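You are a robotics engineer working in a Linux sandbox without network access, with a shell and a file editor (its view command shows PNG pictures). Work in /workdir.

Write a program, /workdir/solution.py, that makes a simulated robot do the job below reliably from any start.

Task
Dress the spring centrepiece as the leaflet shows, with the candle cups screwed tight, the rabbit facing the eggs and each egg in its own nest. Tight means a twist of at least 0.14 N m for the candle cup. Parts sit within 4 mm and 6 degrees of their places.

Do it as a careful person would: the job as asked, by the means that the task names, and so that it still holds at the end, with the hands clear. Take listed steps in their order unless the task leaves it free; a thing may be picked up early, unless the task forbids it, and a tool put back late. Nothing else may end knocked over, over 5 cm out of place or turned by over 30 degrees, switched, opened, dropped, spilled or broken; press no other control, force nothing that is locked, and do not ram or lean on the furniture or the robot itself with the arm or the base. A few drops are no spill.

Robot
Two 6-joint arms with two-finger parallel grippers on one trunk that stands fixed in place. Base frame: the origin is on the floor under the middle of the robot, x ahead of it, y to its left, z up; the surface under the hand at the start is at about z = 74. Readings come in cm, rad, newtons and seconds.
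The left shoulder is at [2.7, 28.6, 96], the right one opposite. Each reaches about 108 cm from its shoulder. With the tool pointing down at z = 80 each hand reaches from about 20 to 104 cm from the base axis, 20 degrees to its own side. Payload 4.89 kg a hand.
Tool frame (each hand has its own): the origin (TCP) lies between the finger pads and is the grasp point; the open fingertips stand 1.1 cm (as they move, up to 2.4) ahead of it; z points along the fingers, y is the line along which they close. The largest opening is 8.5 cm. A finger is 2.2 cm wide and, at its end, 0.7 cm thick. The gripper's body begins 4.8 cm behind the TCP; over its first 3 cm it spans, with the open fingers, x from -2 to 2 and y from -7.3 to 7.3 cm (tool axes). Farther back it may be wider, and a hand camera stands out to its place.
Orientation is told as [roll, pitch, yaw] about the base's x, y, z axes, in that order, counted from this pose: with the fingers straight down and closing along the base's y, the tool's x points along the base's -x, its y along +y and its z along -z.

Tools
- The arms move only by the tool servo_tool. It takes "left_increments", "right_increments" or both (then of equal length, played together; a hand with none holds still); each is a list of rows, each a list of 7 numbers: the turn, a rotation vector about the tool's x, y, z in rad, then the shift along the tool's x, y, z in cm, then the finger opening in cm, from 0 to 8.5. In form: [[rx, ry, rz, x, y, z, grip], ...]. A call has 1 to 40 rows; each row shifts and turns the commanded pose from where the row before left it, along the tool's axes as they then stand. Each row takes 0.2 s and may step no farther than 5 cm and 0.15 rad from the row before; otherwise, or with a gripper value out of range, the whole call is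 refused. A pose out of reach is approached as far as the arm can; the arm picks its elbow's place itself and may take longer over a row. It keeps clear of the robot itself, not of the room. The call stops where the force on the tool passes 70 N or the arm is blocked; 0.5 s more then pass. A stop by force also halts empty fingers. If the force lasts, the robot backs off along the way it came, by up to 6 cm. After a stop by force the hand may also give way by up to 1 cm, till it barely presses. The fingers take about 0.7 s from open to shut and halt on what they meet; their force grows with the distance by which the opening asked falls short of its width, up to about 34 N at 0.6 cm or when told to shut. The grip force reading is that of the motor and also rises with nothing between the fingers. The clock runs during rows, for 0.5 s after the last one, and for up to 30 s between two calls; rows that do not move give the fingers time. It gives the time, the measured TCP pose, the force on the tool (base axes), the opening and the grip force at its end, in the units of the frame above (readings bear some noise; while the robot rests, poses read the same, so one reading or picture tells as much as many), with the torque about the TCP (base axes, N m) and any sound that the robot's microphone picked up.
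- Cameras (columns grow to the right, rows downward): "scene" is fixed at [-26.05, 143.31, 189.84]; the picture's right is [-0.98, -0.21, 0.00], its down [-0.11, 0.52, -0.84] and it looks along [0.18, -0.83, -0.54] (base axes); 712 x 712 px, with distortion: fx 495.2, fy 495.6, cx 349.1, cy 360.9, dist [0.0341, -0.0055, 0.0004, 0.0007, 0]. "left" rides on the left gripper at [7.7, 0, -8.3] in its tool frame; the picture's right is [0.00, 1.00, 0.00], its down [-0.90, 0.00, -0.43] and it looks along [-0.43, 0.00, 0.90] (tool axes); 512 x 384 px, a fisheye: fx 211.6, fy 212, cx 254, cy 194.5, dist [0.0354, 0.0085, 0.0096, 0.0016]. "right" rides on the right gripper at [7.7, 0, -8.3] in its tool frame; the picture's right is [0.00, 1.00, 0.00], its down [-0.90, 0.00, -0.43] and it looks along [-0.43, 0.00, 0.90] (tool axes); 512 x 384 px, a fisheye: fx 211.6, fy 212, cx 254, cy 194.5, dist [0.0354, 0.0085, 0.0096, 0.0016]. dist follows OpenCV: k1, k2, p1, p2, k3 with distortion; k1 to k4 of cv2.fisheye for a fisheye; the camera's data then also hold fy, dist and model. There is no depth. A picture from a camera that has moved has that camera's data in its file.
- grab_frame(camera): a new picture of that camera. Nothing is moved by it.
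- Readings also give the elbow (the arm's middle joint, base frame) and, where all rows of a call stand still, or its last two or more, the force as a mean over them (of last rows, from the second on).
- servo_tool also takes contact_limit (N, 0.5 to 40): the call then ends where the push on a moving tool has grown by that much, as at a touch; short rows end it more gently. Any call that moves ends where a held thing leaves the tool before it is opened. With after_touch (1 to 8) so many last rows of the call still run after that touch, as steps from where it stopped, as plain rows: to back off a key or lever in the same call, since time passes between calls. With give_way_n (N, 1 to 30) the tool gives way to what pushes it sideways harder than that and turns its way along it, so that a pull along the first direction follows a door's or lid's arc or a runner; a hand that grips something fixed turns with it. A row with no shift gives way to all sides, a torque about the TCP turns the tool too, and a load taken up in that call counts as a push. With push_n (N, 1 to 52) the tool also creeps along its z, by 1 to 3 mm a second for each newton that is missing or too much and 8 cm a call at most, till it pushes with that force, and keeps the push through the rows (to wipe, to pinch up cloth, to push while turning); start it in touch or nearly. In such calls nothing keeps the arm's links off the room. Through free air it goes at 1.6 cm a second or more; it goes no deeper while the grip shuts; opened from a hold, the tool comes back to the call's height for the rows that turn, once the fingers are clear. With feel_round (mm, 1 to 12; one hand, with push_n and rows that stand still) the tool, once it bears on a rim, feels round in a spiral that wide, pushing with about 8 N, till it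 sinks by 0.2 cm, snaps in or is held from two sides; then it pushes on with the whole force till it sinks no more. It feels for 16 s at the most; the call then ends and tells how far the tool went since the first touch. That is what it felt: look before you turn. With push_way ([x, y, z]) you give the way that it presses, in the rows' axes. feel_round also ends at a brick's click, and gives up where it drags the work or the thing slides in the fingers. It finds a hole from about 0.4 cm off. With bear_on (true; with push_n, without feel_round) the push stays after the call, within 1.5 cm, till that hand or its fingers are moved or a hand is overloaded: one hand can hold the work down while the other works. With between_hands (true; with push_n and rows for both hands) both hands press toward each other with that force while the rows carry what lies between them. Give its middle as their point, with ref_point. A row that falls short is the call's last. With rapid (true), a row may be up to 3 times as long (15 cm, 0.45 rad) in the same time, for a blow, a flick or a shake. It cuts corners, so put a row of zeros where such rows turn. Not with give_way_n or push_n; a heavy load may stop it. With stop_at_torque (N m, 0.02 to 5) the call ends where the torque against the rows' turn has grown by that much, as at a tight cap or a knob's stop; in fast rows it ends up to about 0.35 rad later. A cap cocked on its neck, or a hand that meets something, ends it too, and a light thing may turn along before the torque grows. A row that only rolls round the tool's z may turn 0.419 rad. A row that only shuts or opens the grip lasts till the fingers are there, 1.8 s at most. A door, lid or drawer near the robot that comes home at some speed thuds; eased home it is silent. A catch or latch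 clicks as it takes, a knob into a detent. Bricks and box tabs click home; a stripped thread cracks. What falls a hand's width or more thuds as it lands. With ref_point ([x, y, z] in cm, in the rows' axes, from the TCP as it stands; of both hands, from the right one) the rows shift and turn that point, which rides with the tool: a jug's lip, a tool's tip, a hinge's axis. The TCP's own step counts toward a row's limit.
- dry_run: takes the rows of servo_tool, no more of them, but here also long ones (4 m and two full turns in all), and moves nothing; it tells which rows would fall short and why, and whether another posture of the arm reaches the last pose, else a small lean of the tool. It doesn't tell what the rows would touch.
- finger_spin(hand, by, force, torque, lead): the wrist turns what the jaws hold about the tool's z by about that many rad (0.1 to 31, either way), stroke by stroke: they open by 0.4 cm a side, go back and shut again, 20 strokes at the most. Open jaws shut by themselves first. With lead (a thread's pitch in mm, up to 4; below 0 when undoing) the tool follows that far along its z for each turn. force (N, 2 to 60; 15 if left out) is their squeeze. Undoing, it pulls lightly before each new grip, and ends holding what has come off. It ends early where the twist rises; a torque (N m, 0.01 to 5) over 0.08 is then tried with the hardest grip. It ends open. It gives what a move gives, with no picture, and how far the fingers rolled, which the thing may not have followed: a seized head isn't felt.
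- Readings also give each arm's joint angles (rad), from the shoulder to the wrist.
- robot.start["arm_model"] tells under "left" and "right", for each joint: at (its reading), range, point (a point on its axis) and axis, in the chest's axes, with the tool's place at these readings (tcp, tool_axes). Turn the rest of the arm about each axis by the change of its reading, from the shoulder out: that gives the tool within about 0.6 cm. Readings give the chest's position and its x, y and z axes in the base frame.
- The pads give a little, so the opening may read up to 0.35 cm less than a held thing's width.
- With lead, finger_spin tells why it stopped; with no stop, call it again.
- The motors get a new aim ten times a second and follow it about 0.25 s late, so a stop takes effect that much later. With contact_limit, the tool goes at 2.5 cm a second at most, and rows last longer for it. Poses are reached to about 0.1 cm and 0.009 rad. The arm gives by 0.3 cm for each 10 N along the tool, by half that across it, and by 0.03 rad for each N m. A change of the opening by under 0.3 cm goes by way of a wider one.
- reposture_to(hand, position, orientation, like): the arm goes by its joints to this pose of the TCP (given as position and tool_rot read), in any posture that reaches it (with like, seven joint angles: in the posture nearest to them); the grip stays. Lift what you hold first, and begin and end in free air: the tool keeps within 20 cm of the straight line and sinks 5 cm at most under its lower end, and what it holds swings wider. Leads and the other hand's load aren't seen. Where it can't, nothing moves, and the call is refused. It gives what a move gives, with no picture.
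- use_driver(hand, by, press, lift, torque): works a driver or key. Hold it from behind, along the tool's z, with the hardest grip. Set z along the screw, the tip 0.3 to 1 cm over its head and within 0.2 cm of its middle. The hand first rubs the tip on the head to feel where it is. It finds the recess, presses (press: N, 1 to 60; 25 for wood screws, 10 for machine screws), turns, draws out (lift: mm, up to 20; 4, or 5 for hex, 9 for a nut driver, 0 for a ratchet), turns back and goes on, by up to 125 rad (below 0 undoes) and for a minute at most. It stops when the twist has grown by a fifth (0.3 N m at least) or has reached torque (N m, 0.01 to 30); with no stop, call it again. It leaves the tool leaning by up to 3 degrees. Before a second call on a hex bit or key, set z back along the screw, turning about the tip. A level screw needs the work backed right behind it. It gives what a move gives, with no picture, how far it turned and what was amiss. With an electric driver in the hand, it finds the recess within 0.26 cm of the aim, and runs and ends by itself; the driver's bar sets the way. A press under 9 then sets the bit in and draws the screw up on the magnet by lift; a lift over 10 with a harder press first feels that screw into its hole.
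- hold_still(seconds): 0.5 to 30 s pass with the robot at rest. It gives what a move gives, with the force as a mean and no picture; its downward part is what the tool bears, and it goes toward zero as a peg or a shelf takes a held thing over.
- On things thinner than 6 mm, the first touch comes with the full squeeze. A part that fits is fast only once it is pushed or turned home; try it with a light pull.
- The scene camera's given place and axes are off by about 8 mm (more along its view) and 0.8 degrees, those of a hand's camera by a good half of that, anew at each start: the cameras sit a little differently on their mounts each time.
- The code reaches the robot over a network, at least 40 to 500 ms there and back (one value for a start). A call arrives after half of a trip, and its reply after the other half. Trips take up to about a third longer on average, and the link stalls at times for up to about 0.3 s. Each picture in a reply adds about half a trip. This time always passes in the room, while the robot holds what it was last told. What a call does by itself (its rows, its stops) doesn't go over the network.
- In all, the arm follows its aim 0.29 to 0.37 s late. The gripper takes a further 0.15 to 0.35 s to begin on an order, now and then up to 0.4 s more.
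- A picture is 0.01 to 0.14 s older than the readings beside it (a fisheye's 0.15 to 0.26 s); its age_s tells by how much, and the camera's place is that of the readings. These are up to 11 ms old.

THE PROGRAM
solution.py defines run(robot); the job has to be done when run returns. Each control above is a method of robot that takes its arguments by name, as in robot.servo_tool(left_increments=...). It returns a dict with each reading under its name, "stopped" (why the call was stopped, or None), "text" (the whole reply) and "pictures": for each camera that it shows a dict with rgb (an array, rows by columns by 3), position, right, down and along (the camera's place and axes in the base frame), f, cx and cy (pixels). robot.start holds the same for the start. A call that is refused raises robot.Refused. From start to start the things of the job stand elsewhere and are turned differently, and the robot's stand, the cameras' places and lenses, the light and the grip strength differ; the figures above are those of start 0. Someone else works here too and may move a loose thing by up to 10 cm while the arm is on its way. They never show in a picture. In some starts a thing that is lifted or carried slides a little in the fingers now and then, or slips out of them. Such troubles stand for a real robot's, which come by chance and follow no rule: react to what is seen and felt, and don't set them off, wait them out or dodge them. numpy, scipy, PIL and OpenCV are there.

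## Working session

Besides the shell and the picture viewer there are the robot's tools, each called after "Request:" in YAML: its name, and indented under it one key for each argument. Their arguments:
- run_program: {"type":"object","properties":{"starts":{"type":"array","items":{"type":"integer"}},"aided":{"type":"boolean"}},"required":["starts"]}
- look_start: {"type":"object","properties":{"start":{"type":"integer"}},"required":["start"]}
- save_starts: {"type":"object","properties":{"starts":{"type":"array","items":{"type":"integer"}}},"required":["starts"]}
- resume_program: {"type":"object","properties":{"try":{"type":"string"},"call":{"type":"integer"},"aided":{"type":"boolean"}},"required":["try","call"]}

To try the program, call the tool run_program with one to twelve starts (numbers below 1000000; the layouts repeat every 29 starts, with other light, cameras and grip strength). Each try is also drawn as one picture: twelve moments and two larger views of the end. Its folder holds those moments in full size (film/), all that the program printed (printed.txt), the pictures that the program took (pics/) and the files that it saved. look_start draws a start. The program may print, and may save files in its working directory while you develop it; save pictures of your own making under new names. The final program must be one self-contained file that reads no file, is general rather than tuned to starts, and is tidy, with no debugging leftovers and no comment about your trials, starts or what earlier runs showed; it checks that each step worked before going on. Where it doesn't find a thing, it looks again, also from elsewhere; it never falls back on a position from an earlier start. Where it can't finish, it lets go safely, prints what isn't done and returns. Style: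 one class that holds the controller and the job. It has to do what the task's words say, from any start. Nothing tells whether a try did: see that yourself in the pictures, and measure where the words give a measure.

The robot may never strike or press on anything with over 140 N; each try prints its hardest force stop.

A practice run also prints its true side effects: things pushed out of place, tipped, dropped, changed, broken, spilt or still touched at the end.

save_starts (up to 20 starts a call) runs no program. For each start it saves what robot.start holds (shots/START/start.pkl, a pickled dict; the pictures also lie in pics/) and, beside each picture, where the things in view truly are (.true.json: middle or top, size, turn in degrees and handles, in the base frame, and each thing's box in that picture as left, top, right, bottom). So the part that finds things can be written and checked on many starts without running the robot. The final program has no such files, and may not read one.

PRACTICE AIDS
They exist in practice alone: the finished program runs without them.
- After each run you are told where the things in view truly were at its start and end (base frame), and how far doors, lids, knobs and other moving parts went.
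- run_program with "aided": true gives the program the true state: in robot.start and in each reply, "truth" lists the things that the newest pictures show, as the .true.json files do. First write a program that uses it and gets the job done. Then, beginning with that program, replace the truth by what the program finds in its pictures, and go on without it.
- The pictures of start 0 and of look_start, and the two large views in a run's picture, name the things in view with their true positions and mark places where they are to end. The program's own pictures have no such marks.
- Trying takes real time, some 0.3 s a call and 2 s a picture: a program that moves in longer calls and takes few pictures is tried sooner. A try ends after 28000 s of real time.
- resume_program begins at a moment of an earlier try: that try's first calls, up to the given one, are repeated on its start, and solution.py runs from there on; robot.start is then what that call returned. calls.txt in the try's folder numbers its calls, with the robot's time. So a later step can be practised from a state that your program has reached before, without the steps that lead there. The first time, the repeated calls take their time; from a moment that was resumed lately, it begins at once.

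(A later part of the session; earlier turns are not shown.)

Request:
run_program:
  starts: [173,176,190,191,192,193,194,195,196,197,198,199]

```text
start 173: the program ran to its end; ended at 1232 s after 548 calls; force stops 0; side effects: none; picture: runs/032_start173/film.png
truly, at the start (base frame, cm): moss bed middle [72.2, -10.6, 76.0], turned -93.0 degrees; picket fence middle [66.7, 17.2, 78.7], turned -92.0 degrees; picket fence middle [72.2, 17.0, 78.7], turned -92.0 degrees; picket fence middle [77.7, 16.9, 78.7], turned -92.0 degrees; wooden carrot middle [60.4, -39.6, 78.5], turned -70.0 degrees; boxwood ball middle [74.9, -44.9, 76.3], turned -41.0 degrees; wooden carrot middle [65.3, -37.9, 78.5], turned -70.0 degrees; boxwood ball middle [90.3, -34.9, 75.8], turned -179.0 degrees; wooden carrot middle [70.2, -36.1, 78.5], turned -70.0 degrees; boxwood ball middle [79.4, -39.4, 76.9], turned -2.0 degrees; wooden carrot middle [75.1, -34.4, 78.5], turned -70.0 degrees; boxwood ball middle [48.6, -34.0, 75.8], turned 91.0 degrees; wooden egg middle [49.9, -39.5, 76.4], turned 3.0 degrees; wooden egg middle [49.9, -50.6, 76.4], turned -132.0 degrees; wooden egg middle [55.2, -24.7, 76.4], turned 79.0 degrees; wooden egg middle [55.4, -18.5, 76.4], turned -47.0 degrees
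truly, at the end (base frame, cm): moss bed middle [72.2, -10.5, 76.0], turned -93.0 degrees; picket fence middle [79.6, -21.9, 78.9], turned -93.0 degrees; picket fence middle [80.1, -10.9, 78.9], turned -92.0 degrees; picket fence middle [80.5, 0.1, 78.9], turned -93.0 degrees; wooden carrot middle [70.8, 1.7, 78.7], turned -58.0 degrees; boxwood ball middle [64.9, -25.1, 78.8], turned 148.0 degrees; wooden carrot middle [69.7, -4.2, 78.7], turned -57.0 degrees; boxwood ball middle [66.5, 4.8, 78.8], turned 51.0 degrees; wooden carrot middle [69.1, -16.7, 78.7], turned -73.0 degrees; boxwood ball middle [76.3, 4.2, 78.8], turned 177.0 degrees; wooden carrot middle [69.6, -22.6, 78.7], turned -59.0 degrees; boxwood ball middle [75.0, -25.5, 78.8], turned 58.0 degrees; wooden egg middle [66.2, -0.9, 78.1], turned 105.0 degrees; wooden egg middle [65.7, -7.1, 78.1], turned -75.0 degrees; wooden egg middle [65.3, -13.3, 78.1], turned 78.0 degrees; wooden egg middle [65.2, -19.6, 78.1], turned 12.0 degrees
The centrepiece is dressed.
[548 1232] cpu 56 mem 512

start 176: the program ran to its end; ended at 1417 s after 598 calls; force stops 0; side effects: none; picture: runs/032_start176/film.png
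truly, at the start (base frame, cm): moss bed middle [60.8, -7.0, 76.0], turned -90.0 degrees; picket fence middle [55.6, 20.7, 78.7], turned -94.0 degrees; picket fence middle [61.1, 20.3, 78.7], turned -94.0 degrees; picket fence middle [66.6, 19.8, 78.7], turned -94.0 degrees; wooden carrot middle [56.2, -32.5, 78.5], turned -90.0 degrees; boxwood ball middle [56.2, -38.5, 78.6], turned -90.0 degrees; wooden carrot middle [61.4, -32.5, 78.5], turned -90.0 degrees; boxwood ball middle [74.1, -47.6, 75.8], turned 133.0 degrees; wooden carrot middle [66.6, -32.5, 78.5], turned -90.0 degrees; boxwood ball middle [45.8, -43.9, 75.8], turned -126.0 degrees; wooden carrot middle [71.8, -32.5, 78.5], turned -90.0 degrees; boxwood ball middle [75.0, -22.4, 75.8], turned 161.0 degrees; wooden egg middle [43.6, -10.4, 76.4], turned -10.0 degrees; wooden egg middle [54.3, -46.2, 76.4], turned 141.0 degrees; wooden egg middle [45.7, -30.0, 76.4], turned -172.0 degrees; wooden egg middle [45.1, 0.5, 76.4], turned 86.0 degrees
truly, at the end (base frame, cm): moss bed middle [60.8, -7.0, 76.0], turned -90.0 degrees; picket fence middle [68.6, -7.0, 78.9], turned -90.0 degrees; picket fence middle [68.6, -18.0, 78.9], turned -90.0 degrees; picket fence middle [68.6, 4.0, 78.9], turned -90.0 degrees; wooden carrot middle [58.8, 5.3, 78.7], turned -45.0 degrees; boxwood ball middle [64.3, 7.9, 78.8], turned -45.0 degrees; wooden carrot middle [58.0, -0.7, 78.7], turned -90.0 degrees; boxwood ball middle [64.2, -21.9, 78.8], turned 120.0 degrees; wooden carrot middle [57.9, -13.2, 78.7], turned -82.0 degrees; boxwood ball middle [54.2, 8.0, 78.8], turned 15.0 degrees; wooden carrot middle [58.8, -19.1, 78.7], turned -75.0 degrees; boxwood ball middle [54.2, -21.8, 78.8], turned -178.0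 degrees; wooden egg middle [54.3, 2.5, 78.1], turned 46.0 degrees; wooden egg middle [54.1, -3.9, 78.1], turned -175.0 degrees; wooden egg middle [54.2, -10.1, 78.1], turned -59.0 degrees; wooden egg middle [54.3, -16.3, 78.1], turned 145.0 degrees
Trouble: the yellow egg didn't go into its place.
The centrepiece is dressed.
[598 1417] cpu 60 mem 560

start 190: the program ran to its end; ended at 1120 s after 478 calls; force stops 0; side effects: none; picture: runs/032_start190/film.png
truly, at the start (base frame, cm): moss bed middle [61.9, 3.1, 76.0], turned -91.0 degrees; picket fence middle [59.8, 30.5, 78.7], turned -94.0 degrees; picket fence middle [65.2, 30.1, 78.7], turned -94.0 degrees; picket fence middle [70.7, 29.8, 78.7], turned -94.0 degrees; wooden carrot middle [55.4, -20.5, 78.5], turned -92.0 degrees; boxwood ball middle [42.7, -22.0, 75.8], turned -176.0 degrees; wooden carrot middle [60.6, -20.6, 78.5], turned -92.0 degrees; boxwood ball middle [50.7, -42.6, 75.8], turned -127.0 degrees; wooden carrot middle [65.8, -20.8, 78.5], turned -92.0 degrees; boxwood ball middle [85.3, -24.3, 75.8], turned -44.0 degrees; wooden carrot middle [71.0, -20.9, 78.5], turned -92.0 degrees; boxwood ball middle [75.1, -35.9, 75.8], turned 162.0 degrees; wooden egg middle [63.4, -42.7, 76.4], turned 88.0 degrees; wooden egg middle [43.9, -4.9, 76.4], turned 141.0 degrees; wooden egg middle [62.3, -33.4, 76.4], turned -34.0 degrees; wooden egg middle [47.7, -30.3, 76.4], turned 85.0 degrees
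truly, at the end (base frame, cm): moss bed middle [61.9, 3.1, 76.0], turned -91.0 degrees; picket fence middle [69.5, -8.1, 78.9], turned 89.0 degrees; picket fence middle [69.8, 2.9, 78.9], turned 89.0 degrees; picket fence middle [70.0, 13.9, 78.9], turned 89.0 degrees; wooden carrot middle [60.2, 15.3, 78.7], turned -107.0 degrees; boxwood ball middle [65.9, 18.0, 78.8], turned 119.0 degrees; wooden carrot middle [59.3, 9.3, 78.7], turned -107.0 degrees; boxwood ball middle [55.0, -11.7, 78.8], turned -163.0 degrees; wooden carrot middle [59.0, -3.1, 78.7], turned -92.0 degrees; boxwood ball middle [65.3, -12.0, 78.8], turned 59.0 degrees; wooden carrot middle [59.7, -9.0, 78.7], turned -78.0 degrees; boxwood ball middle [55.6, 18.1, 78.8], turned 157.0 degrees; wooden egg middle [55.6, 12.6, 78.1], turned -168.0 degrees; wooden egg middle [55.3, 6.3, 78.1], turned 139.0 degrees; wooden egg middle [55.1, 0.0, 78.1], turned -36.0 degrees; wooden egg middle [55.2, -6.1, 78.1], turned 166.0 degrees
The centrepiece is dressed.
[478 1120] cpu 55 mem 517

start 191: the program ran to its end; ended at 1241 s after 519 calls; force stops 0; side effects: none; picture: runs/032_start191/film.png
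truly, at the start (base frame, cm): moss bed middle [65.3, -17.5, 76.0], turned -88.0 degrees; picket fence middle [59.8, 11.0, 78.7], turned -90.0 degrees; picket fence middle [65.3, 11.0, 78.7], turned -90.0 degrees; picket fence middle [70.8, 11.0, 78.7], turned -90.0 degrees; wooden carrot middle [54.5, -41.0, 78.5], turned -90.0 degrees; boxwood ball middle [52.7, -63.5, 75.8], turned 166.0 degrees; wooden carrot middle [59.7, -41.0, 78.5], turned -90.0 degrees; boxwood ball middle [42.4, -32.3, 75.8], turned 168.0 degrees; wooden carrot middle [64.9, -41.0, 78.5], turned -90.0 degrees; boxwood ball middle [86.9, -44.4, 75.8], turned 119.0 degrees; wooden carrot middle [70.1, -41.0, 78.5], turned -90.0 degrees; boxwood ball middle [63.8, -57.1, 75.8], turned 66.0 degrees; wooden egg middle [70.5, -57.0, 76.4], turned 33.0 degrees; wooden egg middle [56.8, -54.8, 76.4], turned 141.0 degrees; wooden egg middle [41.8, -41.6, 76.4], turned 98.0 degrees; wooden egg middle [48.9, -24.4, 76.4], turned 43.0 degrees
truly, at the end (base frame, cm): moss bed middle [65.3, -17.5, 76.0], turned -88.0 degrees; picket fence middle [73.6, -28.1, 78.9], turned 92.0 degrees; picket fence middle [73.2, -17.1, 78.9], turned -88.0 degrees; picket fence middle [72.7, -6.2, 78.9], turned -87.0 degrees; wooden carrot middle [62.7, -5.3, 78.7], turned -72.0 degrees; boxwood ball middle [69.6, -32.4, 78.8], turned 63.0 degrees; wooden carrot middle [62.3, -11.4, 78.7], turned -73.0 degrees; boxwood ball middle [68.1, -2.4, 78.8], turned 122.0 degrees; wooden carrot middle [62.8, -23.9, 78.7], turned -73.0 degrees; boxwood ball middle [58.1, -2.9, 78.8], turned 167.0 degrees; wooden carrot middle [63.8, -29.8, 78.7], turned -58.0 degrees; boxwood ball middle [59.5, -32.7, 78.8], turned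 -178.0 degrees; wooden egg middle [58.3, -8.3, 78.1], turned 156.0 degrees; wooden egg middle [58.6, -14.8, 78.1], turned 172.0 degrees; wooden egg middle [58.7, -20.9, 78.1], turned -154.0 degrees; wooden egg middle [59.1, -27.1, 78.1], turned -45.0 degrees
The centrepiece is dressed.
[519 1241] cpu 52 mem 561

start 192: the program ran to its end; ended at 1190 s after 469 calls; force stops 0; side effects: none; picture: runs/032_start192/film.png
truly, at the start (base frame, cm): moss bed middle [60.8, -2.0, 76.0], turned -90.0 degrees; picket fence middle [65.0, 27.1, 78.7], turned -88.0 degrees; picket fence middle [70.5, 27.2, 78.7], turned -88.0 degrees; picket fence middle [76.0, 27.4, 78.7], turned -88.0 degrees; wooden carrot middle [54.0, -25.8, 78.5], turned -87.0 degrees; boxwood ball middle [42.5, -36.1, 75.8], turned -7.0 degrees; wooden carrot middle [59.2, -25.5, 78.5], turned -87.0 degrees; boxwood ball middle [44.8, -45.5, 75.8], turned -68.0 degrees; wooden carrot middle [64.4, -25.3, 78.5], turned -87.0 degrees; boxwood ball middle [69.4, -41.3, 75.8], turned -144.0 degrees; wooden carrot middle [69.6, -25.0, 78.5], turned -87.0 degrees; boxwood ball middle [56.9, -46.8, 75.8], turned 91.0 degrees; wooden egg middle [45.0, -11.1, 76.4], turned -100.0 degrees; wooden egg middle [44.4, 1.6, 76.4], turned -9.0 degrees; wooden egg middle [47.4, -25.5, 76.4], turned 127.0 degrees; wooden egg middle [74.7, -13.2, 76.4], turned -33.0 degrees
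truly, at the end (base frame, cm): moss bed middle [60.8, -2.0, 76.0], turned -90.0 degrees; picket fence middle [68.6, -13.0, 78.9], turned -90.0 degrees; picket fence middle [68.6, -2.0, 78.9], turned -90.0 degrees; picket fence middle [68.7, 8.9, 78.9], turned -90.0 degrees; wooden carrot middle [58.9, 10.2, 78.7], turned -87.0 degrees; boxwood ball middle [64.3, 12.8, 78.8], turned 120.0 degrees; wooden carrot middle [58.0, 4.2, 78.7], turned -87.0 degrees; boxwood ball middle [54.2, -16.9, 78.8], turned 47.0 degrees; wooden carrot middle [58.0, -8.3, 78.7], turned -87.0 degrees; boxwood ball middle [54.2, 12.8, 78.8], turned 135.0 degrees; wooden carrot middle [58.7, -14.2, 78.7], turned -72.0 degrees; boxwood ball middle [64.4, -16.9, 78.8], turned 60.0 degrees; wooden egg middle [54.2, 7.4, 78.1], turned -42.0 degrees; wooden egg middle [54.2, 1.2, 78.1], turned 20.0 degrees; wooden egg middle [54.1, -5.2, 78.1], turned 127.0 degrees; wooden egg middle [54.1, -11.4, 78.1], turned 43.0 degrees
The centrepiece is dressed.
[469 1190] cpu 48 mem 544

start 193: the program ran to its end; ended at 1789 s after 790 calls; force stops 0; side effects: none; picture: runs/032_start193/film.png
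truly, at the start (base frame, cm): moss bed middle [77.1, -11.1, 76.0], turned -90.0 degrees; picket fence middle [77.2, 17.8, 78.7], turned -88.0 degrees; picket fence middle [82.7, 18.1, 78.7], turned -88.0 degrees; picket fence middle [88.2, 18.3, 78.7], turned -88.0 degrees; wooden carrot middle [71.0, -35.7, 78.5], turned -83.0 degrees; boxwood ball middle [66.2, -57.0, 75.8], turned 16.0 degrees; wooden carrot middle [76.1, -35.0, 78.5], turned -83.0 degrees; boxwood ball middle [98.0, -39.6, 75.8], turned 29.0 degrees; wooden carrot middle [81.3, -34.4, 78.5], turned -83.0 degrees; boxwood ball middle [68.0, -46.8, 75.8], turned -74.0 degrees; wooden carrot middle [86.4, -33.7, 78.5], turned -83.0 degrees; boxwood ball middle [81.1, -53.2, 75.8], turned -53.0 degrees; wooden egg middle [58.6, -42.8, 76.4], turned 172.0 degrees; wooden egg middle [61.2, -28.7, 76.4], turned 119.0 degrees; wooden egg middle [63.5, -35.4, 76.4], turned 99.0 degrees; wooden egg middle [60.8, -5.4, 76.4], turned 146.0 degrees
truly, at the end (base frame, cm): moss bed middle [77.0, -11.2, 76.0], turned -90.0 degrees; picket fence middle [84.9, -22.1, 78.9], turned -90.0 degrees; picket fence middle [85.0, -0.3, 78.9], turned -90.0 degrees; picket fence middle [85.0, -11.2, 78.9], turned -90.0 degrees; wooden carrot middle [75.1, 1.1, 78.7], turned -83.0 degrees; boxwood ball middle [80.6, -26.3, 78.8], turned 59.0 degrees; wooden carrot middle [74.2, -4.9, 78.7], turned -82.0 degrees; boxwood ball middle [70.4, -26.0, 78.8], turned 138.0 degrees; wooden carrot middle [74.2, -17.4, 78.7], turned -82.0 degrees; boxwood ball middle [70.5, 3.8, 78.8], turned -71.0 degrees; wooden carrot middle [74.7, -23.2, 78.8], turned -70.0 degrees; boxwood ball middle [80.6, 3.7, 78.8], turned 115.0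 degrees; wooden egg middle [70.3, -1.7, 78.1], turned -83.0 degrees; wooden egg middle [70.5, -8.1, 78.1], turned 149.0 degrees; wooden egg middle [70.6, -14.2, 78.1], turned 100.0 degrees; wooden egg middle [70.4, -20.4, 78.1], turned -138.0 degrees
Trouble: the boxwood ball doesn't sit right.
Trouble: the fingers missed the boxwood ball.
Trouble: the boxwood ball doesn't sit right.
Trouble: the boxwood ball has slid too far in the fingers.
Trouble: the boxwood ball didn't go into its place.
Trouble: the boxwood ball doesn't sit right.
Trouble: the boxwood ball has slid too far in the fingers.
Trouble: the boxwood ball has slid too far in the fingers.
The centrepiece is dressed.
[790 1789] cpu 99 mem 508

start 194: the program ran to its end; ended at 1130 s after 504 calls; force stops 0; side effects: none; picture: runs/032_start194/film.png
truly, at the start (base frame, cm): moss bed middle [67.2, -7.7, 76.0], turned -90.0 degrees; picket fence middle [73.0, 20.8, 78.7], turned -89.0 degrees; picket fence middle [78.5, 20.9, 78.7], turned -89.0 degrees; picket fence middle [84.0, 21.0, 78.7], turned -89.0 degrees; wooden carrot middle [64.5, -31.0, 78.5], turned -90.0 degrees; boxwood ball middle [74.9, -46.3, 75.8], turned 26.0 degrees; wooden carrot middle [69.7, -31.0, 78.5], turned -90.0 degrees; boxwood ball middle [89.2, -36.8, 75.8], turned 128.0 degrees; wooden carrot middle [74.9, -31.0, 78.5], turned -90.0 degrees; boxwood ball middle [68.3, -43.5, 75.8], turned 91.0 degrees; wooden carrot middle [80.1, -31.0, 78.5], turned -90.0 degrees; boxwood ball middle [54.3, -32.2, 75.8], turned 100.0 degrees; wooden egg middle [54.3, -45.8, 76.4], turned 155.0 degrees; wooden egg middle [52.1, -7.3, 76.4], turned -38.0 degrees; wooden egg middle [65.7, -48.8,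 76.4], turned -141.0 degrees; wooden egg middle [83.1, -24.3, 76.4], turned -114.0 degrees
truly, at the end (base frame, cm): moss bed middle [67.2, -7.6, 76.0], turned -90.0 degrees; picket fence middle [75.1, -18.6, 78.9], turned -90.0 degrees; picket fence middle [75.1, -7.7, 78.9], turned -90.0 degrees; picket fence middle [75.1, 3.3, 78.9], turned -90.0 degrees; wooden carrot middle [65.2, 4.6, 78.7], turned -91.0 degrees; boxwood ball middle [70.7, -22.6, 78.8], turned 35.0 degrees; wooden carrot middle [64.5, -1.3, 78.7], turned -89.0 degrees; boxwood ball middle [60.5, -22.6, 78.8], turned 174.0 degrees; wooden carrot middle [65.2, -19.9, 78.7], turned -75.0 degrees; boxwood ball middle [60.6, 7.2, 78.8], turned 152.0 degrees; wooden carrot middle [64.3, -13.9, 78.7], turned -90.0 degrees; boxwood ball middle [70.9, 7.4, 78.8], turned 119.0 degrees; wooden egg middle [60.6, 1.8, 78.1], turned -101.0 degrees; wooden egg middle [60.5, -4.4, 78.1], turned -38.0 degrees; wooden egg middle [60.6, -10.8, 78.1], turned -126.0 degrees; wooden egg middle [60.6, -16.9, 78.1], turned -24.0 degrees
Trouble: the fingers missed the carrot.
The centrepiece is dressed.
[504 1130] cpu 50 mem 525

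start 195: the program ran to its end; ended at 1162 s after 524 calls; force stops 0; side effects: none; picture: runs/032_start195/film.png
truly, at the start (base frame, cm): moss bed middle [74.7, -5.7, 76.0], turned -91.0 degrees; picket fence middle [64.4, 21.1, 78.7], turned -90.0 degrees; picket fence middle [69.9, 21.1, 78.7], turned -90.0 degrees; picket fence middle [75.4, 21.1, 78.7], turned -90.0 degrees; wooden carrot middle [62.9, -28.5, 78.5], turned -91.0 degrees; boxwood ball middle [84.8, -34.0, 75.8], turned 155.0 degrees; wooden carrot middle [68.1, -28.6, 78.5], turned -91.0 degrees; boxwood ball middle [59.2, -43.4, 75.8], turned 63.0 degrees; wooden carrot middle [73.3, -28.7, 78.5], turned -91.0 degrees; boxwood ball middle [70.3, -51.7, 75.8], turned -74.0 degrees; wooden carrot middle [78.5, -28.9, 78.5], turned -91.0 degrees; boxwood ball middle [84.9, -43.4, 75.8], turned 107.0 degrees; wooden egg middle [56.9, -16.1, 76.4], turned 85.0 degrees; wooden egg middle [55.7, -26.0, 76.4], turned -116.0 degrees; wooden egg middle [60.1, -54.4, 76.4], turned -99.0 degrees; wooden egg middle [55.5, -33.4, 76.4], turned 59.0 degrees
truly, at the end (base frame, cm): moss bed middle [74.5, -5.6, 76.0], turned -90.0 degrees; picket fence middle [82.4, -16.6, 78.9], turned -90.0 degrees; picket fence middle [82.4, -5.6, 78.9], turned -90.0 degrees; picket fence middle [82.5, 5.3, 78.9], turned -90.0 degrees; wooden carrot middle [72.5, 6.6, 78.7], turned -91.0 degrees; boxwood ball middle [67.8, -20.5, 78.8], turned -164.0 degrees; wooden carrot middle [71.7, 0.7, 78.7], turned -91.0 degrees; boxwood ball middle [78.3, 9.4, 78.8], turned 127.0 degrees; wooden carrot middle [71.6, -11.9, 78.7], turned -92.0 degrees; boxwood ball middle [77.9, -20.5,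 78.8], turned 136.0 degrees; wooden carrot middle [72.5, -17.8, 78.7], turned -77.0 degrees; boxwood ball middle [68.0, 9.4, 78.8], turned 56.0 degrees; wooden egg middle [68.1, 3.9, 78.1], turned 161.0 degrees; wooden egg middle [67.9, -2.5, 78.1], turned -87.0 degrees; wooden egg middle [67.7, -8.5, 78.1], turned -77.0 degrees; wooden egg middle [68.0, -14.9, 78.1], turned 148.0 degrees
The centrepiece is dressed.
[524 1162] cpu 50 mem 479

start 196: the program ran to its end; ended at 1345 s after 501 calls; force stops 0; side effects: none; picture: runs/032_start196/film.png
truly, at the start (base frame, cm): moss bed middle [67.4, -7.3, 76.0], turned -92.0 degrees; picket fence middle [62.3, 20.8, 78.7], turned -98.0 degrees; picket fence middle [67.8, 20.1, 78.7], turned -98.0 degrees; picket fence middle [73.3, 19.4, 78.7], turned -98.0 degrees; wooden carrot middle [62.3, -31.6, 78.5], turned -89.0 degrees; boxwood ball middle [72.6, -37.3, 78.6], turned 22.0 degrees; wooden carrot middle [67.5, -31.6, 78.5], turned -89.0 degrees; boxwood ball middle [65.8, -49.9, 75.8], turned -26.0 degrees; wooden carrot middle [72.7, -31.5, 78.5], turned -89.0 degrees; boxwood ball middle [51.7, -39.3, 75.8], turned 150.0 degrees; wooden carrot middle [77.9, -31.4, 78.5], turned -89.0 degrees; boxwood ball middle [80.3, -40.2, 75.8], turned -33.0 degrees; wooden egg middle [51.2, -28.0, 76.4], turned 150.0 degrees; wooden egg middle [47.4, -14.0, 76.4], turned -147.0 degrees; wooden egg middle [77.8, -48.3, 76.4], turned -141.0 degrees; wooden egg middle [48.9, -3.9, 76.4], turned 107.0 degrees
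truly, at the end (base frame, cm): moss bed middle [67.4, -7.3, 76.0], turned -92.0 degrees; picket fence middle [74.9, -18.5, 78.9], turned -92.0 degrees; picket fence middle [75.2, -7.6, 78.9], turned -92.0 degrees; picket fence middle [75.6, 3.4, 78.9], turned -92.0 degrees; wooden carrot middle [65.7, 5.0, 78.7], turned -91.0 degrees; boxwood ball middle [71.3, 7.4, 78.8], turned 66.0 degrees; wooden carrot middle [64.8, -1.0, 78.7], turned -91.0 degrees; boxwood ball middle [61.0, 7.7, 78.8], turned 133.0 degrees; wooden carrot middle [65.0, -19.4, 78.7], turned -31.0 degrees; boxwood ball middle [70.3, -22.3, 78.8], turned 59.0 degrees; wooden carrot middle [64.3, -13.4, 78.7], turned -91.0 degrees; boxwood ball middle [60.3, -22.0, 78.8], turned 64.0 degrees; wooden egg middle [61.0, 2.3, 78.1], turned 103.0 degrees; wooden egg middle [60.9, -3.9, 78.1], turned -135.0 degrees; wooden egg middle [60.7, -10.1, 78.1], turned -136.0 degrees; wooden egg middle [60.5, -16.5, 78.1], turned 164.0 degrees
Trouble: the pink egg slipped out of the fingers.
The centrepiece is dressed.
[501 1345] cpu 51 mem 528

start 197: the program ran to its end; ended at 1278 s after 516 calls; force stops 0; side effects: none; picture: runs/032_start197/film.png
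truly, at the start (base frame, cm): moss bed middle [75.2, -13.6, 76.0], turned -88.0 degrees; picket fence middle [69.9, 18.8, 78.7], turned -79.0 degrees; picket fence middle [75.3, 19.9, 78.7], turned -79.0 degrees; picket fence middle [80.7, 21.0, 78.7], turned -79.0 degrees; wooden carrot middle [64.5, -36.0, 78.5], turned -90.0 degrees; boxwood ball middle [71.7, -51.5, 75.8], turned -143.0 degrees; wooden carrot middle [69.7, -36.0, 78.5], turned -90.0 degrees; boxwood ball middle [56.0, -44.2, 75.8], turned 118.0 degrees; wooden carrot middle [74.9, -36.0, 78.5], turned -90.0 degrees; boxwood ball middle [64.1, -48.3, 75.7], turned -46.0 degrees; wooden carrot middle [80.1, -36.0, 78.5], turned -90.0 degrees; boxwood ball middle [82.6, -49.4, 75.8], turned 34.0 degrees; wooden egg middle [59.3, -28.4, 76.4], turned -177.0 degrees; wooden egg middle [59.0, -57.6, 76.4], turned 13.0 degrees; wooden egg middle [54.0, -19.1, 76.4], turned 34.0 degrees; wooden egg middle [51.6, -0.3, 76.4], turned 85.0 degrees
truly, at the end (base frame, cm): moss bed middle [75.2, -13.6, 76.0], turned -88.0 degrees; picket fence middle [83.4, -24.4, 78.9], turned -88.0 degrees; picket fence middle [83.0, -13.4, 78.9], turned -89.0 degrees; picket fence middle [82.8, -2.5, 78.9], turned -88.0 degrees; wooden carrot middle [72.9, -1.5, 78.7], turned -89.0 degrees; boxwood ball middle [79.3, -28.6, 78.8], turned 48.0 degrees; wooden carrot middle [72.3, -7.5, 78.7], turned -89.0 degrees; boxwood ball middle [78.2, 1.4, 78.8], turned 108.0 degrees; wooden carrot middle [72.6, -20.0, 78.7], turned -89.0 degrees; boxwood ball middle [68.1, 1.1, 78.8], turned 122.0 degrees; wooden carrot middle [73.5, -25.8, 78.7], turned -73.0 degrees; boxwood ball middle [69.0, -28.7, 78.8], turned 122.0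 degrees; wooden egg middle [68.4, -4.5, 78.1], turned -85.0 degrees; wooden egg middle [68.6, -10.7, 78.1], turned 45.0 degrees; wooden egg middle [68.8, -17.0, 78.1], turned 19.0 degrees; wooden egg middle [69.0, -23.2, 78.1], turned 145.0 degrees
The centrepiece is dressed.
[516 1278] cpu 52 mem 419

start 198: the program ran to its end; ended at 1032 s after 472 calls; force stops 0; side effects: none; picture: runs/032_start198/film.png
truly, at the start (base frame, cm): moss bed middle [68.6, -16.0, 76.0], turned -94.0 degrees; picket fence middle [67.0, 12.4, 78.7], turned -81.0 degrees; picket fence middle [72.4, 13.3, 78.7], turned -81.0 degrees; picket fence middle [77.8, 14.1, 78.7], turned -81.0 degrees; wooden carrot middle [59.9, -40.3, 78.5], turned -85.0 degrees; boxwood ball middle [50.5, -53.7, 75.8], turned -45.0 degrees; wooden carrot middle [65.1, -39.9, 78.5], turned -85.0 degrees; boxwood ball middle [85.9, -53.0, 75.8], turned 50.0 degrees; wooden carrot middle [70.3, -39.5, 78.5], turned -85.0 degrees; boxwood ball middle [75.5, -57.7, 75.8], turned 128.0 degrees; wooden carrot middle [75.5, -39.0, 78.5], turned -85.0 degrees; boxwood ball middle [45.0, -40.3, 75.8], turned 15.0 degrees; wooden egg middle [64.2, -64.3, 76.4], turned 107.0 degrees; wooden egg middle [53.0, -31.9, 76.4], turned 84.0 degrees; wooden egg middle [53.6, -45.7, 76.4], turned 146.0 degrees; wooden egg middle [47.6, -25.1, 76.4], turned -90.0 degrees
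truly, at the end (base frame, cm): moss bed middle [68.5, -15.9, 76.0], turned -94.0 degrees; picket fence middle [75.6, -27.4, 78.9], turned -94.0 degrees; picket fence middle [76.4, -16.5, 78.9], turned -94.0 degrees; picket fence middle [77.2, -5.4, 78.9], turned -94.0 degrees; wooden carrot middle [67.4, -3.5, 78.7], turned -74.0 degrees; boxwood ball middle [71.0, -31.0, 78.8], turned 57.0 degrees; wooden carrot middle [66.1, -9.6, 78.7], turned -75.0 degrees; boxwood ball middle [60.8, -30.3, 78.8], turned 106.0 degrees; wooden carrot middle [65.3, -22.0, 78.7], turned -75.0 degrees; boxwood ball middle [62.9, -0.6, 78.8], turned 71.0 degrees; wooden carrot middle [65.6, -27.9, 78.7], turned -60.0 degrees; boxwood ball middle [73.0, -1.3, 78.8], turned 117.0 degrees; wooden egg middle [62.7, -6.0, 78.1], turned -137.0 degrees; wooden egg middle [62.2, -12.3, 78.1], turned 109.0 degrees; wooden egg middle [61.6, -18.4, 78.1], turned 158.0 degrees; wooden egg middle [61.3, -24.8, 78.1], turned -35.0 degrees
The centrepiece is dressed.
[472 1032] cpu 47 mem 542

start 199: the program ran to its end; ended at 1088 s after 474 calls; force stops 0; side effects: none; picture: runs/032_start199/film.png
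truly, at the start (base frame, cm): moss bed middle [68.9, -7.3, 76.0], turned -94.0 degrees; picket fence middle [64.9, 19.9, 78.7], turned -73.0 degrees; picket fence middle [70.1, 21.6, 78.7], turned -73.0 degrees; picket fence middle [75.4, 23.2, 78.7], turned -73.0 degrees; wooden carrot middle [60.3, -30.8, 78.5], turned -88.0 degrees; boxwood ball middle [73.1, -46.7, 75.8], turned 123.0 degrees; wooden carrot middle [65.5, -30.6, 78.5], turned -88.0 degrees; boxwood ball middle [45.2, -36.8, 75.8], turned -165.0 degrees; wooden carrot middle [70.7, -30.4, 78.5], turned -88.0 degrees; boxwood ball middle [70.9, -36.4, 78.6], turned -88.0 degrees; wooden carrot middle [75.9, -30.2, 78.5], turned -88.0 degrees; boxwood ball middle [87.1, -40.3, 75.8], turned -55.0 degrees; wooden egg middle [49.5, 1.8, 76.4], turned 123.0 degrees; wooden egg middle [46.2, -24.6, 76.4], turned 56.0 degrees; wooden egg middle [62.0, -47.5, 76.4], turned 18.0 degrees; wooden egg middle [52.7, -44.6, 76.4], turned -34.0 degrees
truly, at the end (base frame, cm): moss bed middle [68.8, -7.3, 76.0], turned -94.0 degrees; picket fence middle [76.0, -18.7, 78.9], turned -94.0 degrees; picket fence middle [76.7, -7.8, 78.9], turned -93.0 degrees; picket fence middle [77.4, 3.1, 78.9], turned -94.0 degrees; wooden carrot middle [67.7, 5.1, 78.7], turned -91.0 degrees; boxwood ball middle [63.2, 8.1, 78.8], turned 86.0 degrees; wooden carrot middle [66.5, -0.8, 78.7], turned -91.0 degrees; boxwood ball middle [71.3, -22.4, 78.8], turned 56.0 degrees; wooden carrot middle [66.1, -19.3, 78.7], turned -32.0 degrees; boxwood ball middle [73.3, 7.4, 78.8], turned -62.0 degrees; wooden carrot middle [65.6, -13.4, 78.7], turned -91.0 degrees; boxwood ball middle [61.4, -21.5, 78.8], turned 146.0 degrees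; wooden egg middle [62.9, 2.6, 78.1], turned 59.0 degrees; wooden egg middle [62.5, -3.7, 78.1], turned 82.0 degrees; wooden egg middle [62.1, -10.0, 78.1], turned 30.0 degrees; wooden egg middle [61.7, -16.3, 78.1], turned 69.0 degrees
The centrepiece is dressed.
[474 1088] cpu 49 mem 521
```

```bash
cd /workdir; ls runs/032_start193 dev; python dev/odd.py runs/032_start193 runs/032_start176 runs/032_start194 runs/032_start196 | grep -v "{'push_n': 8} None\|CAUGHT. False" | cut -c1-200
```

```text
dev:
a.png
b.png
ba.py
ba2.py
base.py
cache
cal.py
cal1.pkl
cam.py
collect.py
det.sh
ed.py
fake.py
fitrab.py
fitshape.py
geo.py
hooks.py
kin.py
left.png
lg.sh
lib.py
m0.png
m12.png
m18.png
m24.png
m6.png
mk.sh
mkx.sh
odd.py
ortho.py
regress.py
right.png
scene.png
sheet.py
src_024
src_027
src_030
t.py
t2.py
t_a.py
t_b.py
t_b2.py
t_b3.py
t_ball.py
t_bd.py
t_bed.py
t_cal.py
t_col.py
t_cup.py
t_cup2.py
t_cup3.py
t_det.py
t_doubt.py
t_ex.py
t_first.py
t_fit.py
t_fit2.py
t_held.py
t_leaf.py
t_lie.py
t_margin.py
t_meet.py
t_mos.py
t_nb.py
t_plan.py
t_plot.py
t_proto.py
t_r.py
t_r2.py
t_r3.py
t_rab.py
t_review.py
t_room.py
t_run.py
t_scores.py
t_shape.py
t_slid.py
t_slips.py
t_stats.py
t_stud.py
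t_tab.py
t_up.py
t_v.py
t_watch.py
t_watch2.py
t_x.py
t_yaw.py
t_yaw2.py
x1.py
x2.py
x3.py
x_caught.py
x_cup.py
x_drop.py
x_lay.py
x_mix.py
xbase.py

runs/032_start193:
calls.txt
film
film.png
log.txt
pics
printed.txt
records.pkl
sheet0.jpg
sheet1.jpg
sheet2.jpg
sheet3.jpg
solution.py
===== runs/032_start193
[58 91] PLAN candle cup [ 58.63 -14.13 73.99] lean 0 right [ 2.4 -7.8 3.33] cost 0.9 tilt 0 0 room 2.0 2.0
[89 249] PLAN candle cup [68.11 30.57 73.99] lean 0 left [2.4 7.8 3.33] cost 1.1 tilt 0 0 room 2.0 2.0
[154 476] PLAN fence [82.69 18. 74.99] lean 0 left [ 7.88 11. 1.2 ] cost 1.8 tilt 15 15 room 1.9 1.6
     [173 512] servo_tool left {'push_n': 8, 'give_way_n': 2} None [-1.1, 0.5, 7.6] 0.76 [84.98 -0.02 81.14]
[289 752] PLAN boxwood ball [ 71.7 -45.67 75.48] lean 88 right [ 3.49 -14.9 1. ] cost 4.0 tilt 43 45 room 0.9 1.4
     [308 813] lower FAILED [ 0.05 -0.18 1.75] [1.7, 3.4, 7.4]
     [316 840] servo_tool right {'push_n': 8, 'give_way_n': 2} None [2.0, 0.1, 6.2] 3.52 [ 80.05 -25.78 82.67]
     [321 845] inspect boxwood ball FAILED 0.39/1.2 [-0.1 -0.07 -0.26] [ 0.2 -0.1 0. ]
     [331 868] inspect boxwood ball FAILED 0.24/2.4 [ 0.07 0.15 -0.01] [-0.7 1.4 0. ]
     [331 868] lose boxwood ball [ 80.42 -26. 76.21]
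     [331 868] TROUBLE fill RuntimeError("the boxwood ball doesn't sit right")
     [341 883] SEARCH boxwood ball [ 80.41 -26.01 76.99] (array([ 83.35, -28.32, 78.62]), 89)
[341 883] PLAN boxwood ball [ 77.68 -29.53 78.48] lean 89 right RELAY [-17.44 -12.63 1.85] cost 7.4 tilt 1 0 room 2.0 2.0
     [345 896] servo_tool right {'contact_limit': 6}  the force on the tool changed by as much as was asked [-0.3, 0.7, 0.6] 5.65 [ 82.85 -28.56 82.35]
     [346 898] TROUBLE fill RuntimeError('the fingers missed the boxwood ball')
[346 898] PLAN boxwood ball [ 77.44 -29.51 78.44] lean 85 right RELAY [-17.44 -12.63 1.85] cost 8.3 tilt 16 0 room 0.7 2.0
     [349 903] lose boxwood ball [ 77.44 -29.51 78.44]
     [359 925] SEARCH boxwood ball [ 83.12 -28.45 76.99] None
     [383 970] SEARCH boxwood ball None (array([ 81.81, -27. , 78.85]), 35)
     [383 970] near 0.41 [-1.31 1.45 -0.13] [ 17.6 -110.1 30.9] AGAIN
[383 970] PLAN boxwood ball [ 84.99 -27.83 74.08] lean 35 right [ 3.49 -14.9 1. ] cost 3.2 tilt 35 0 room 0.7 1.4
     [394 1000] held 0.47/1.3 [ 0.17 0.05 -0.38] [0.7 1.7 0. ] bed [-0.03 0.02]
     [400 1010] inspect boxwood ball FAILED 0.34/1.7 [ 0.09 -0.13 -0.37] [-0. -1.8 0. ]
     [411 1035] inspect boxwood ball FAILED 0.37/2.5 [ 0.01 -0.01 -0.27] [0.3 0.5 0. ]
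     [411 1035] lose boxwood ball [ 80.43 -26.1 74.34]
     [411 1035] TROUBLE fill RuntimeError("the boxwood ball doesn't sit right")
     [420 1054] SEARCH boxwood ball [ 80.43 -26.08 76.99] (array([ 79.65, -25.25, 78.71]), 41)
[420 1054] PLAN boxwood ball [ 76.03 -24.14 74.31] lean 41 right [ 3.49 -14.9 1. ] cost 4.2 tilt 25 20 room 0.6 1.4
     [431 1078] held 0.73/1.2 [ 0.11 0. -0.11] [ 1.1 44.3 -0.1] bed [0. 0.]
     [431 1078] TROUBLE fill RuntimeError('the boxwood ball has slid too far in the fingers')
     [442 1093] lower FAILED [-0.03 -0.04 2.18] [1.2, -0.5, 1.0]
     [447 1098] lower FAILED [-0.04 0.02 2.23] [1.2, 0.3, 0.5]
     [452 1103] lower FAILED [ 0.01 -0.04 2.22] [0.4, -0.2, 0.8]
     [457 1107] lower FAILED [0.02 0.08 2.22] [0.7, 0.7, -0.5]
     [462 1112] lower FAILED [-0.05 -0.06 2.16] [0.2, 0.2, 1.4]
     [463 1113] TROUBLE put_back RuntimeError("the boxwood ball didn't go into its place")
     [464 1114] lose boxwood ball [ 75.76 -24.41 76.97]
     [477 1140] SEARCH boxwood ball [ 79.59 -25.39 76.99] (array([ 81.05, -24.37, 78.64]), 37)
[477 1140] PLAN boxwood ball [ 78.59 -21.87 74.02] lean 37 right [ 3.49 -14.9 1. ] cost 4.7 tilt 13 45 room 0.6 1.4
     [488 1167] held 0.38/1.2 [0. 0. 0.] [0. 0. 0.] bed [0. 0.]
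     [494 1177] inspect boxwood ball FAILED 0.31/1.2 [0.05 0.25 0.1 ] [-1.3 1.1 -0. ]
     [503 1198] inspect boxwood ball FAILED 0.35/2.3 [ 0.1 -0. -0.41] [0.5 0.7 0. ]
     [503 1198] lose boxwood ball [ 80.46 -26.09 74.26]
     [503 1198] TROUBLE fill RuntimeError("the boxwood ball doesn't sit right")
     [514 1219] SEARCH boxwood ball [ 80.44 -26.1 76.99] (array([ 80.75, -26.17, 78.54]), 111)
[514 1219] PLAN boxwood ball [ 75.36 -26.67 80.61] lean 111 right RELAY [-13.16 -7. 1.85] cost 9.1 tilt 9 30 room 1.1 1.5
     [526 1256] held 0.31/1.3 [0. 0. 0.] [0. 0. 0.] bed [0. 0.]
[549 1302] PLAN boxwood ball [ 63.41 -19.65 75.95] lean 97 left [-6.6 14.9 1. ] cost 6.6 tilt 42 55 room 0.5 2.0
     [561 1334] held 0.55/1.3 [-0.16 0.41 -0.64] [30.7 7.5 0.1] bed [0.03 0.04]
     [561 1334] TROUBLE fill RuntimeError('the boxwood ball has slid too far in the fingers')
     [567 1352] held 0.74/1.4 [-0.03 -0.08 -0.05] [-10.2 42.8 -1.6] bed [-0.03 -0.01]
     [567 1352] TROUBLE put_back RuntimeError('the boxwood ball has slid too far in the fingers')
     [568 1355] lose boxwood ball [ 62.48 -20.22 74.34]
     [581 1375] SEARCH boxwood ball [ 57.72 -21.22 76.99] (array([ 57.58, -21.74, 75.76]), 89)
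[603 1425] PLAN boxwood ball [ 96.24 -36.31 75.7 ] lean 92 right RELAY [ 18.55 -35.11 1.85] cost 8.8 tilt 15 15 room 0.6 1.6
[619 1453] PLAN boxwood ball [ 94.34 -46.41 76.41] lean 103 right RELAY [ 22.87 -34.88 1.85] cost 8.1 tilt 13 15 room 1.0 1.6
     [622 1463] lose boxwood ball [ 94.34 -46.41 76.41]
     [631 1478] SEARCH boxwood ball [ 93.47 -52. 76.99] (array([ 92.68, -51.61, 75.66]), 89)
     [631 1478] near 0.13 [-0.8 0.4 0.52] [-13.5 3.5 -6.2] AGAIN
[755 1720] REVIEW
     [778 1757] inspect pink egg FAILED 0.65/3.8 [-0.26 -0.01 0.17] [-1.6 18.4 0. ]
===== runs/032_start176
[74 218] PLAN candle cup [60.79 41.34 74.01] lean 0 left [2.4 7.8 3.33] cost 0.8 tilt 0 0 room 2.0 2.0
[104 364] PLAN fence [61.08 20.19 75.01] lean 0 right [ 7.88 -11. 1.2 ] cost 1.2 tilt 0 0 room 1.9 1.5
[168 485] PLAN rabbit [45.66 11.52 74.01] lean 0 left [2.18 0. 2.03] cost 1.0 tilt 0 0 room 2.0 2.0
[301 744] PLAN boxwood ball [ 48.93 -46.08 75.5 ] lean 88 right [-6.6 14.9 1. ] cost 5.5 tilt 23 70 room 1.5 2.0
     [325 811] servo_tool right {'push_n': 8, 'give_way_n': 2} None [0.0, -0.9, 1.4] 3.82 [53.32 9.14 81.29]
[353 874] PLAN green egg [45.05 0.51 74.01] lean 0 right [-6.6 -9.39 1.7 ] cost 1.1 tilt 0 0 room 2.0 1.0
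     [365 904] held 0.45/1.3 [-0.06 0.06 -0.05] [-0. 0. 0.] bed [0. 0.]
[371 914] PLAN yellow egg [ 45.69 -30.05 74.01] lean 0 right [-6.6 -3.12 1.7 ] cost 0.7 tilt 0 0 room 2.0 1.2
     [383 939] held 0.61/0.9 [-0.05 -0.03 -0.17] [ 4.1 -10.1 0. ] bed [0. 0.]
     [397 977] lower FAILED [0.46 0.07 1.42] [-1.0, 0.4, 8.3]
     [404 1002] lower FAILED [-0.01 -0.31 1.5 ] [0.3, 0.0, 7.9]
     [411 1027] lower FAILED [0.02 0.15 1.38] [-0.2, -0.5, 8.1]
     [418 1052] lower FAILED [-0.07 0.05 1.4 ] [0.0, 0.1, 7.2]
     [419 1054] TROUBLE fill RuntimeError("the yellow egg didn't go into its place")
[427 1070] PLAN yellow egg [ 45.76 -29.97 74.13] lean 0 left [-6.6 -3.12 1.7 ] cost 1.2 tilt 0 0 room 2.0 1.2
     [431 1078] lose yellow egg [ 45.76 -29.97 74.13]
     [441 1096] SEARCH yellow egg [ 45.76 -29.97 77.01] (array([ 48.08, -31.76, 75.68]), 101)
     [441 1096] near 0.75 [ 2.32 -1.79 -0.65] [65.7 77. -0. ] AGAIN
[441 1096] PLAN yellow egg [ 46.44 -30.36 76.11] lean 101 right RELAY [-16.35 -34.07 2.04] cost 11.6 tilt 11 10 room 2.0 2.0
[550 1331] PLAN tall candle [79.31 32.68 74.01] lean 0 left [2.4 7.8 4.67] cost 1.0 tilt 0 0 room 2.0 2.0
     [569 1370] servo_tool left {'push_n': 8, 'give_way_n': 2} None [-3.2, -0.2, 5.2] 3.98 [63.31 0.81 87.2 ]
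===== runs/032_start194
[213 575] PLAN carrot [ 74.85 -31.05 74.82] lean 0 right [-2.81 -6.25 1. ] cost 0.9 tilt 0 0 room 2.0 1.4
     [218 588] TROUBLE fill RuntimeError('the fingers missed the carrot')
[331 807] PLAN boxwood ball [ 86.15 -43.19 76.32] lean 98 right [ -6.6 -14.9 1. ] cost 5.1 tilt 43 55 room 1.1 2.0
     [334 813] lose boxwood ball [ 86.15 -43.19 76.32]
     [343 828] SEARCH boxwood ball [ 86.85 -48.89 77.02] (array([ 84.85, -48.26, 75.87]), 88)
     [343 828] near 0.15 [-1.99 0.63 0.38] [-10. 2. -21.9] AGAIN
[434 1000] PLAN short candle [53.15 16.95 74.02] lean 0 left [ 2.4 -7.8 4.67] cost 1.3 tilt 0 0 room 2.0 1.0
     [453 1044] servo_tool left {'push_n': 8, 'give_way_n': 2} None [-1.8, 0.3, 6.3] 3.95 [ 69.85 -15.38 83.33]
===== runs/032_start196
[74 248] PLAN candle cup [68.52 36.5 74.03] lean 0 left [2.4 7.8 3.33] cost 1.0 tilt 0 0 room 1.4 2.0
[283 832] PLAN boxwood ball [ 67.51 -46.54 75.62] lean 90 right [-6.6 14.9 1. ] cost 4.1 tilt 45 45 room 1.3 1.6
     [286 843] lose boxwood ball [ 82.41 -36.99 75.56]
     [295 862] SEARCH boxwood ball [ 79.2 -41.82 77.03] (array([ 80.21, -42.47, 75.86]), 87)
     [295 862] NEIGHBOUR moved
     [295 862] near 0.15 [0. 0. 0.] [0. 0. 0.] AGAIN
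[295 862] PLAN boxwood ball [ 67.51 -46.54 75.62] lean 90 right [-6.6 14.9 1. ] cost 4.1 tilt 45 45 room 1.3 1.6
     [315 920] servo_tool right {'push_n': 8, 'give_way_n': 2} None [-1.1, -1.6, 8.8] 3.58 [60.48 6.94 81.91]
[337 972] PLAN green egg [48.88 -3.93 74.03] lean 0 right [-6.6 -9.39 1.7 ] cost 1.2 tilt 0 0 room 2.0 1.0
     [349 1000] held 0.47/1.2 [-0.05 0. -0.07] [0. 0. 0.] bed [0. 0.]
[391 1094] PLAN pink egg [ 51.1 -28.01 74.03] lean 0 right [-6.6 9.39 1.7 ] cost 1.1 tilt 0 0 room 2.0 1.0
     [394 1101] lose pink egg [ 51.1 -28.01 74.03]
     [405 1122] SEARCH pink egg [ 51.1 -28.01 77.03] (array([ 49.33, -21.12, 76.23]), 0)
     [405 1122] near 0.55 [-1.76 6.89 0. ] [-0. -0. -0.] AGAIN
[405 1122] PLAN pink egg [ 49.33 -21.12 74.03] lean 0 right [-6.6 9.39 1.7 ] cost 1.1 tilt 0 0 room 2.0 1.0
     [412 1142] lose pink egg [ 49.47 -21.36 76.56]
     [412 1142] TROUBLE fill RuntimeError('the pink egg slipped out of the fingers')
     [423 1161] SEARCH pink egg [ 49.46 -21.35 77.03] (array([ 49.33, -21.44, 76.23]), 0)
[423 1161] PLAN pink egg [ 49.33 -21.44 74.03] lean 0 left [-6.6 9.39 1.7 ] cost 1.4 tilt 0 0 room 2.0 1.0
     [435 1192] held 0.47/1.2 [-0.05 -0.06 -0.1 ] [ 0. 0. -0.] bed [0. 0.]
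```

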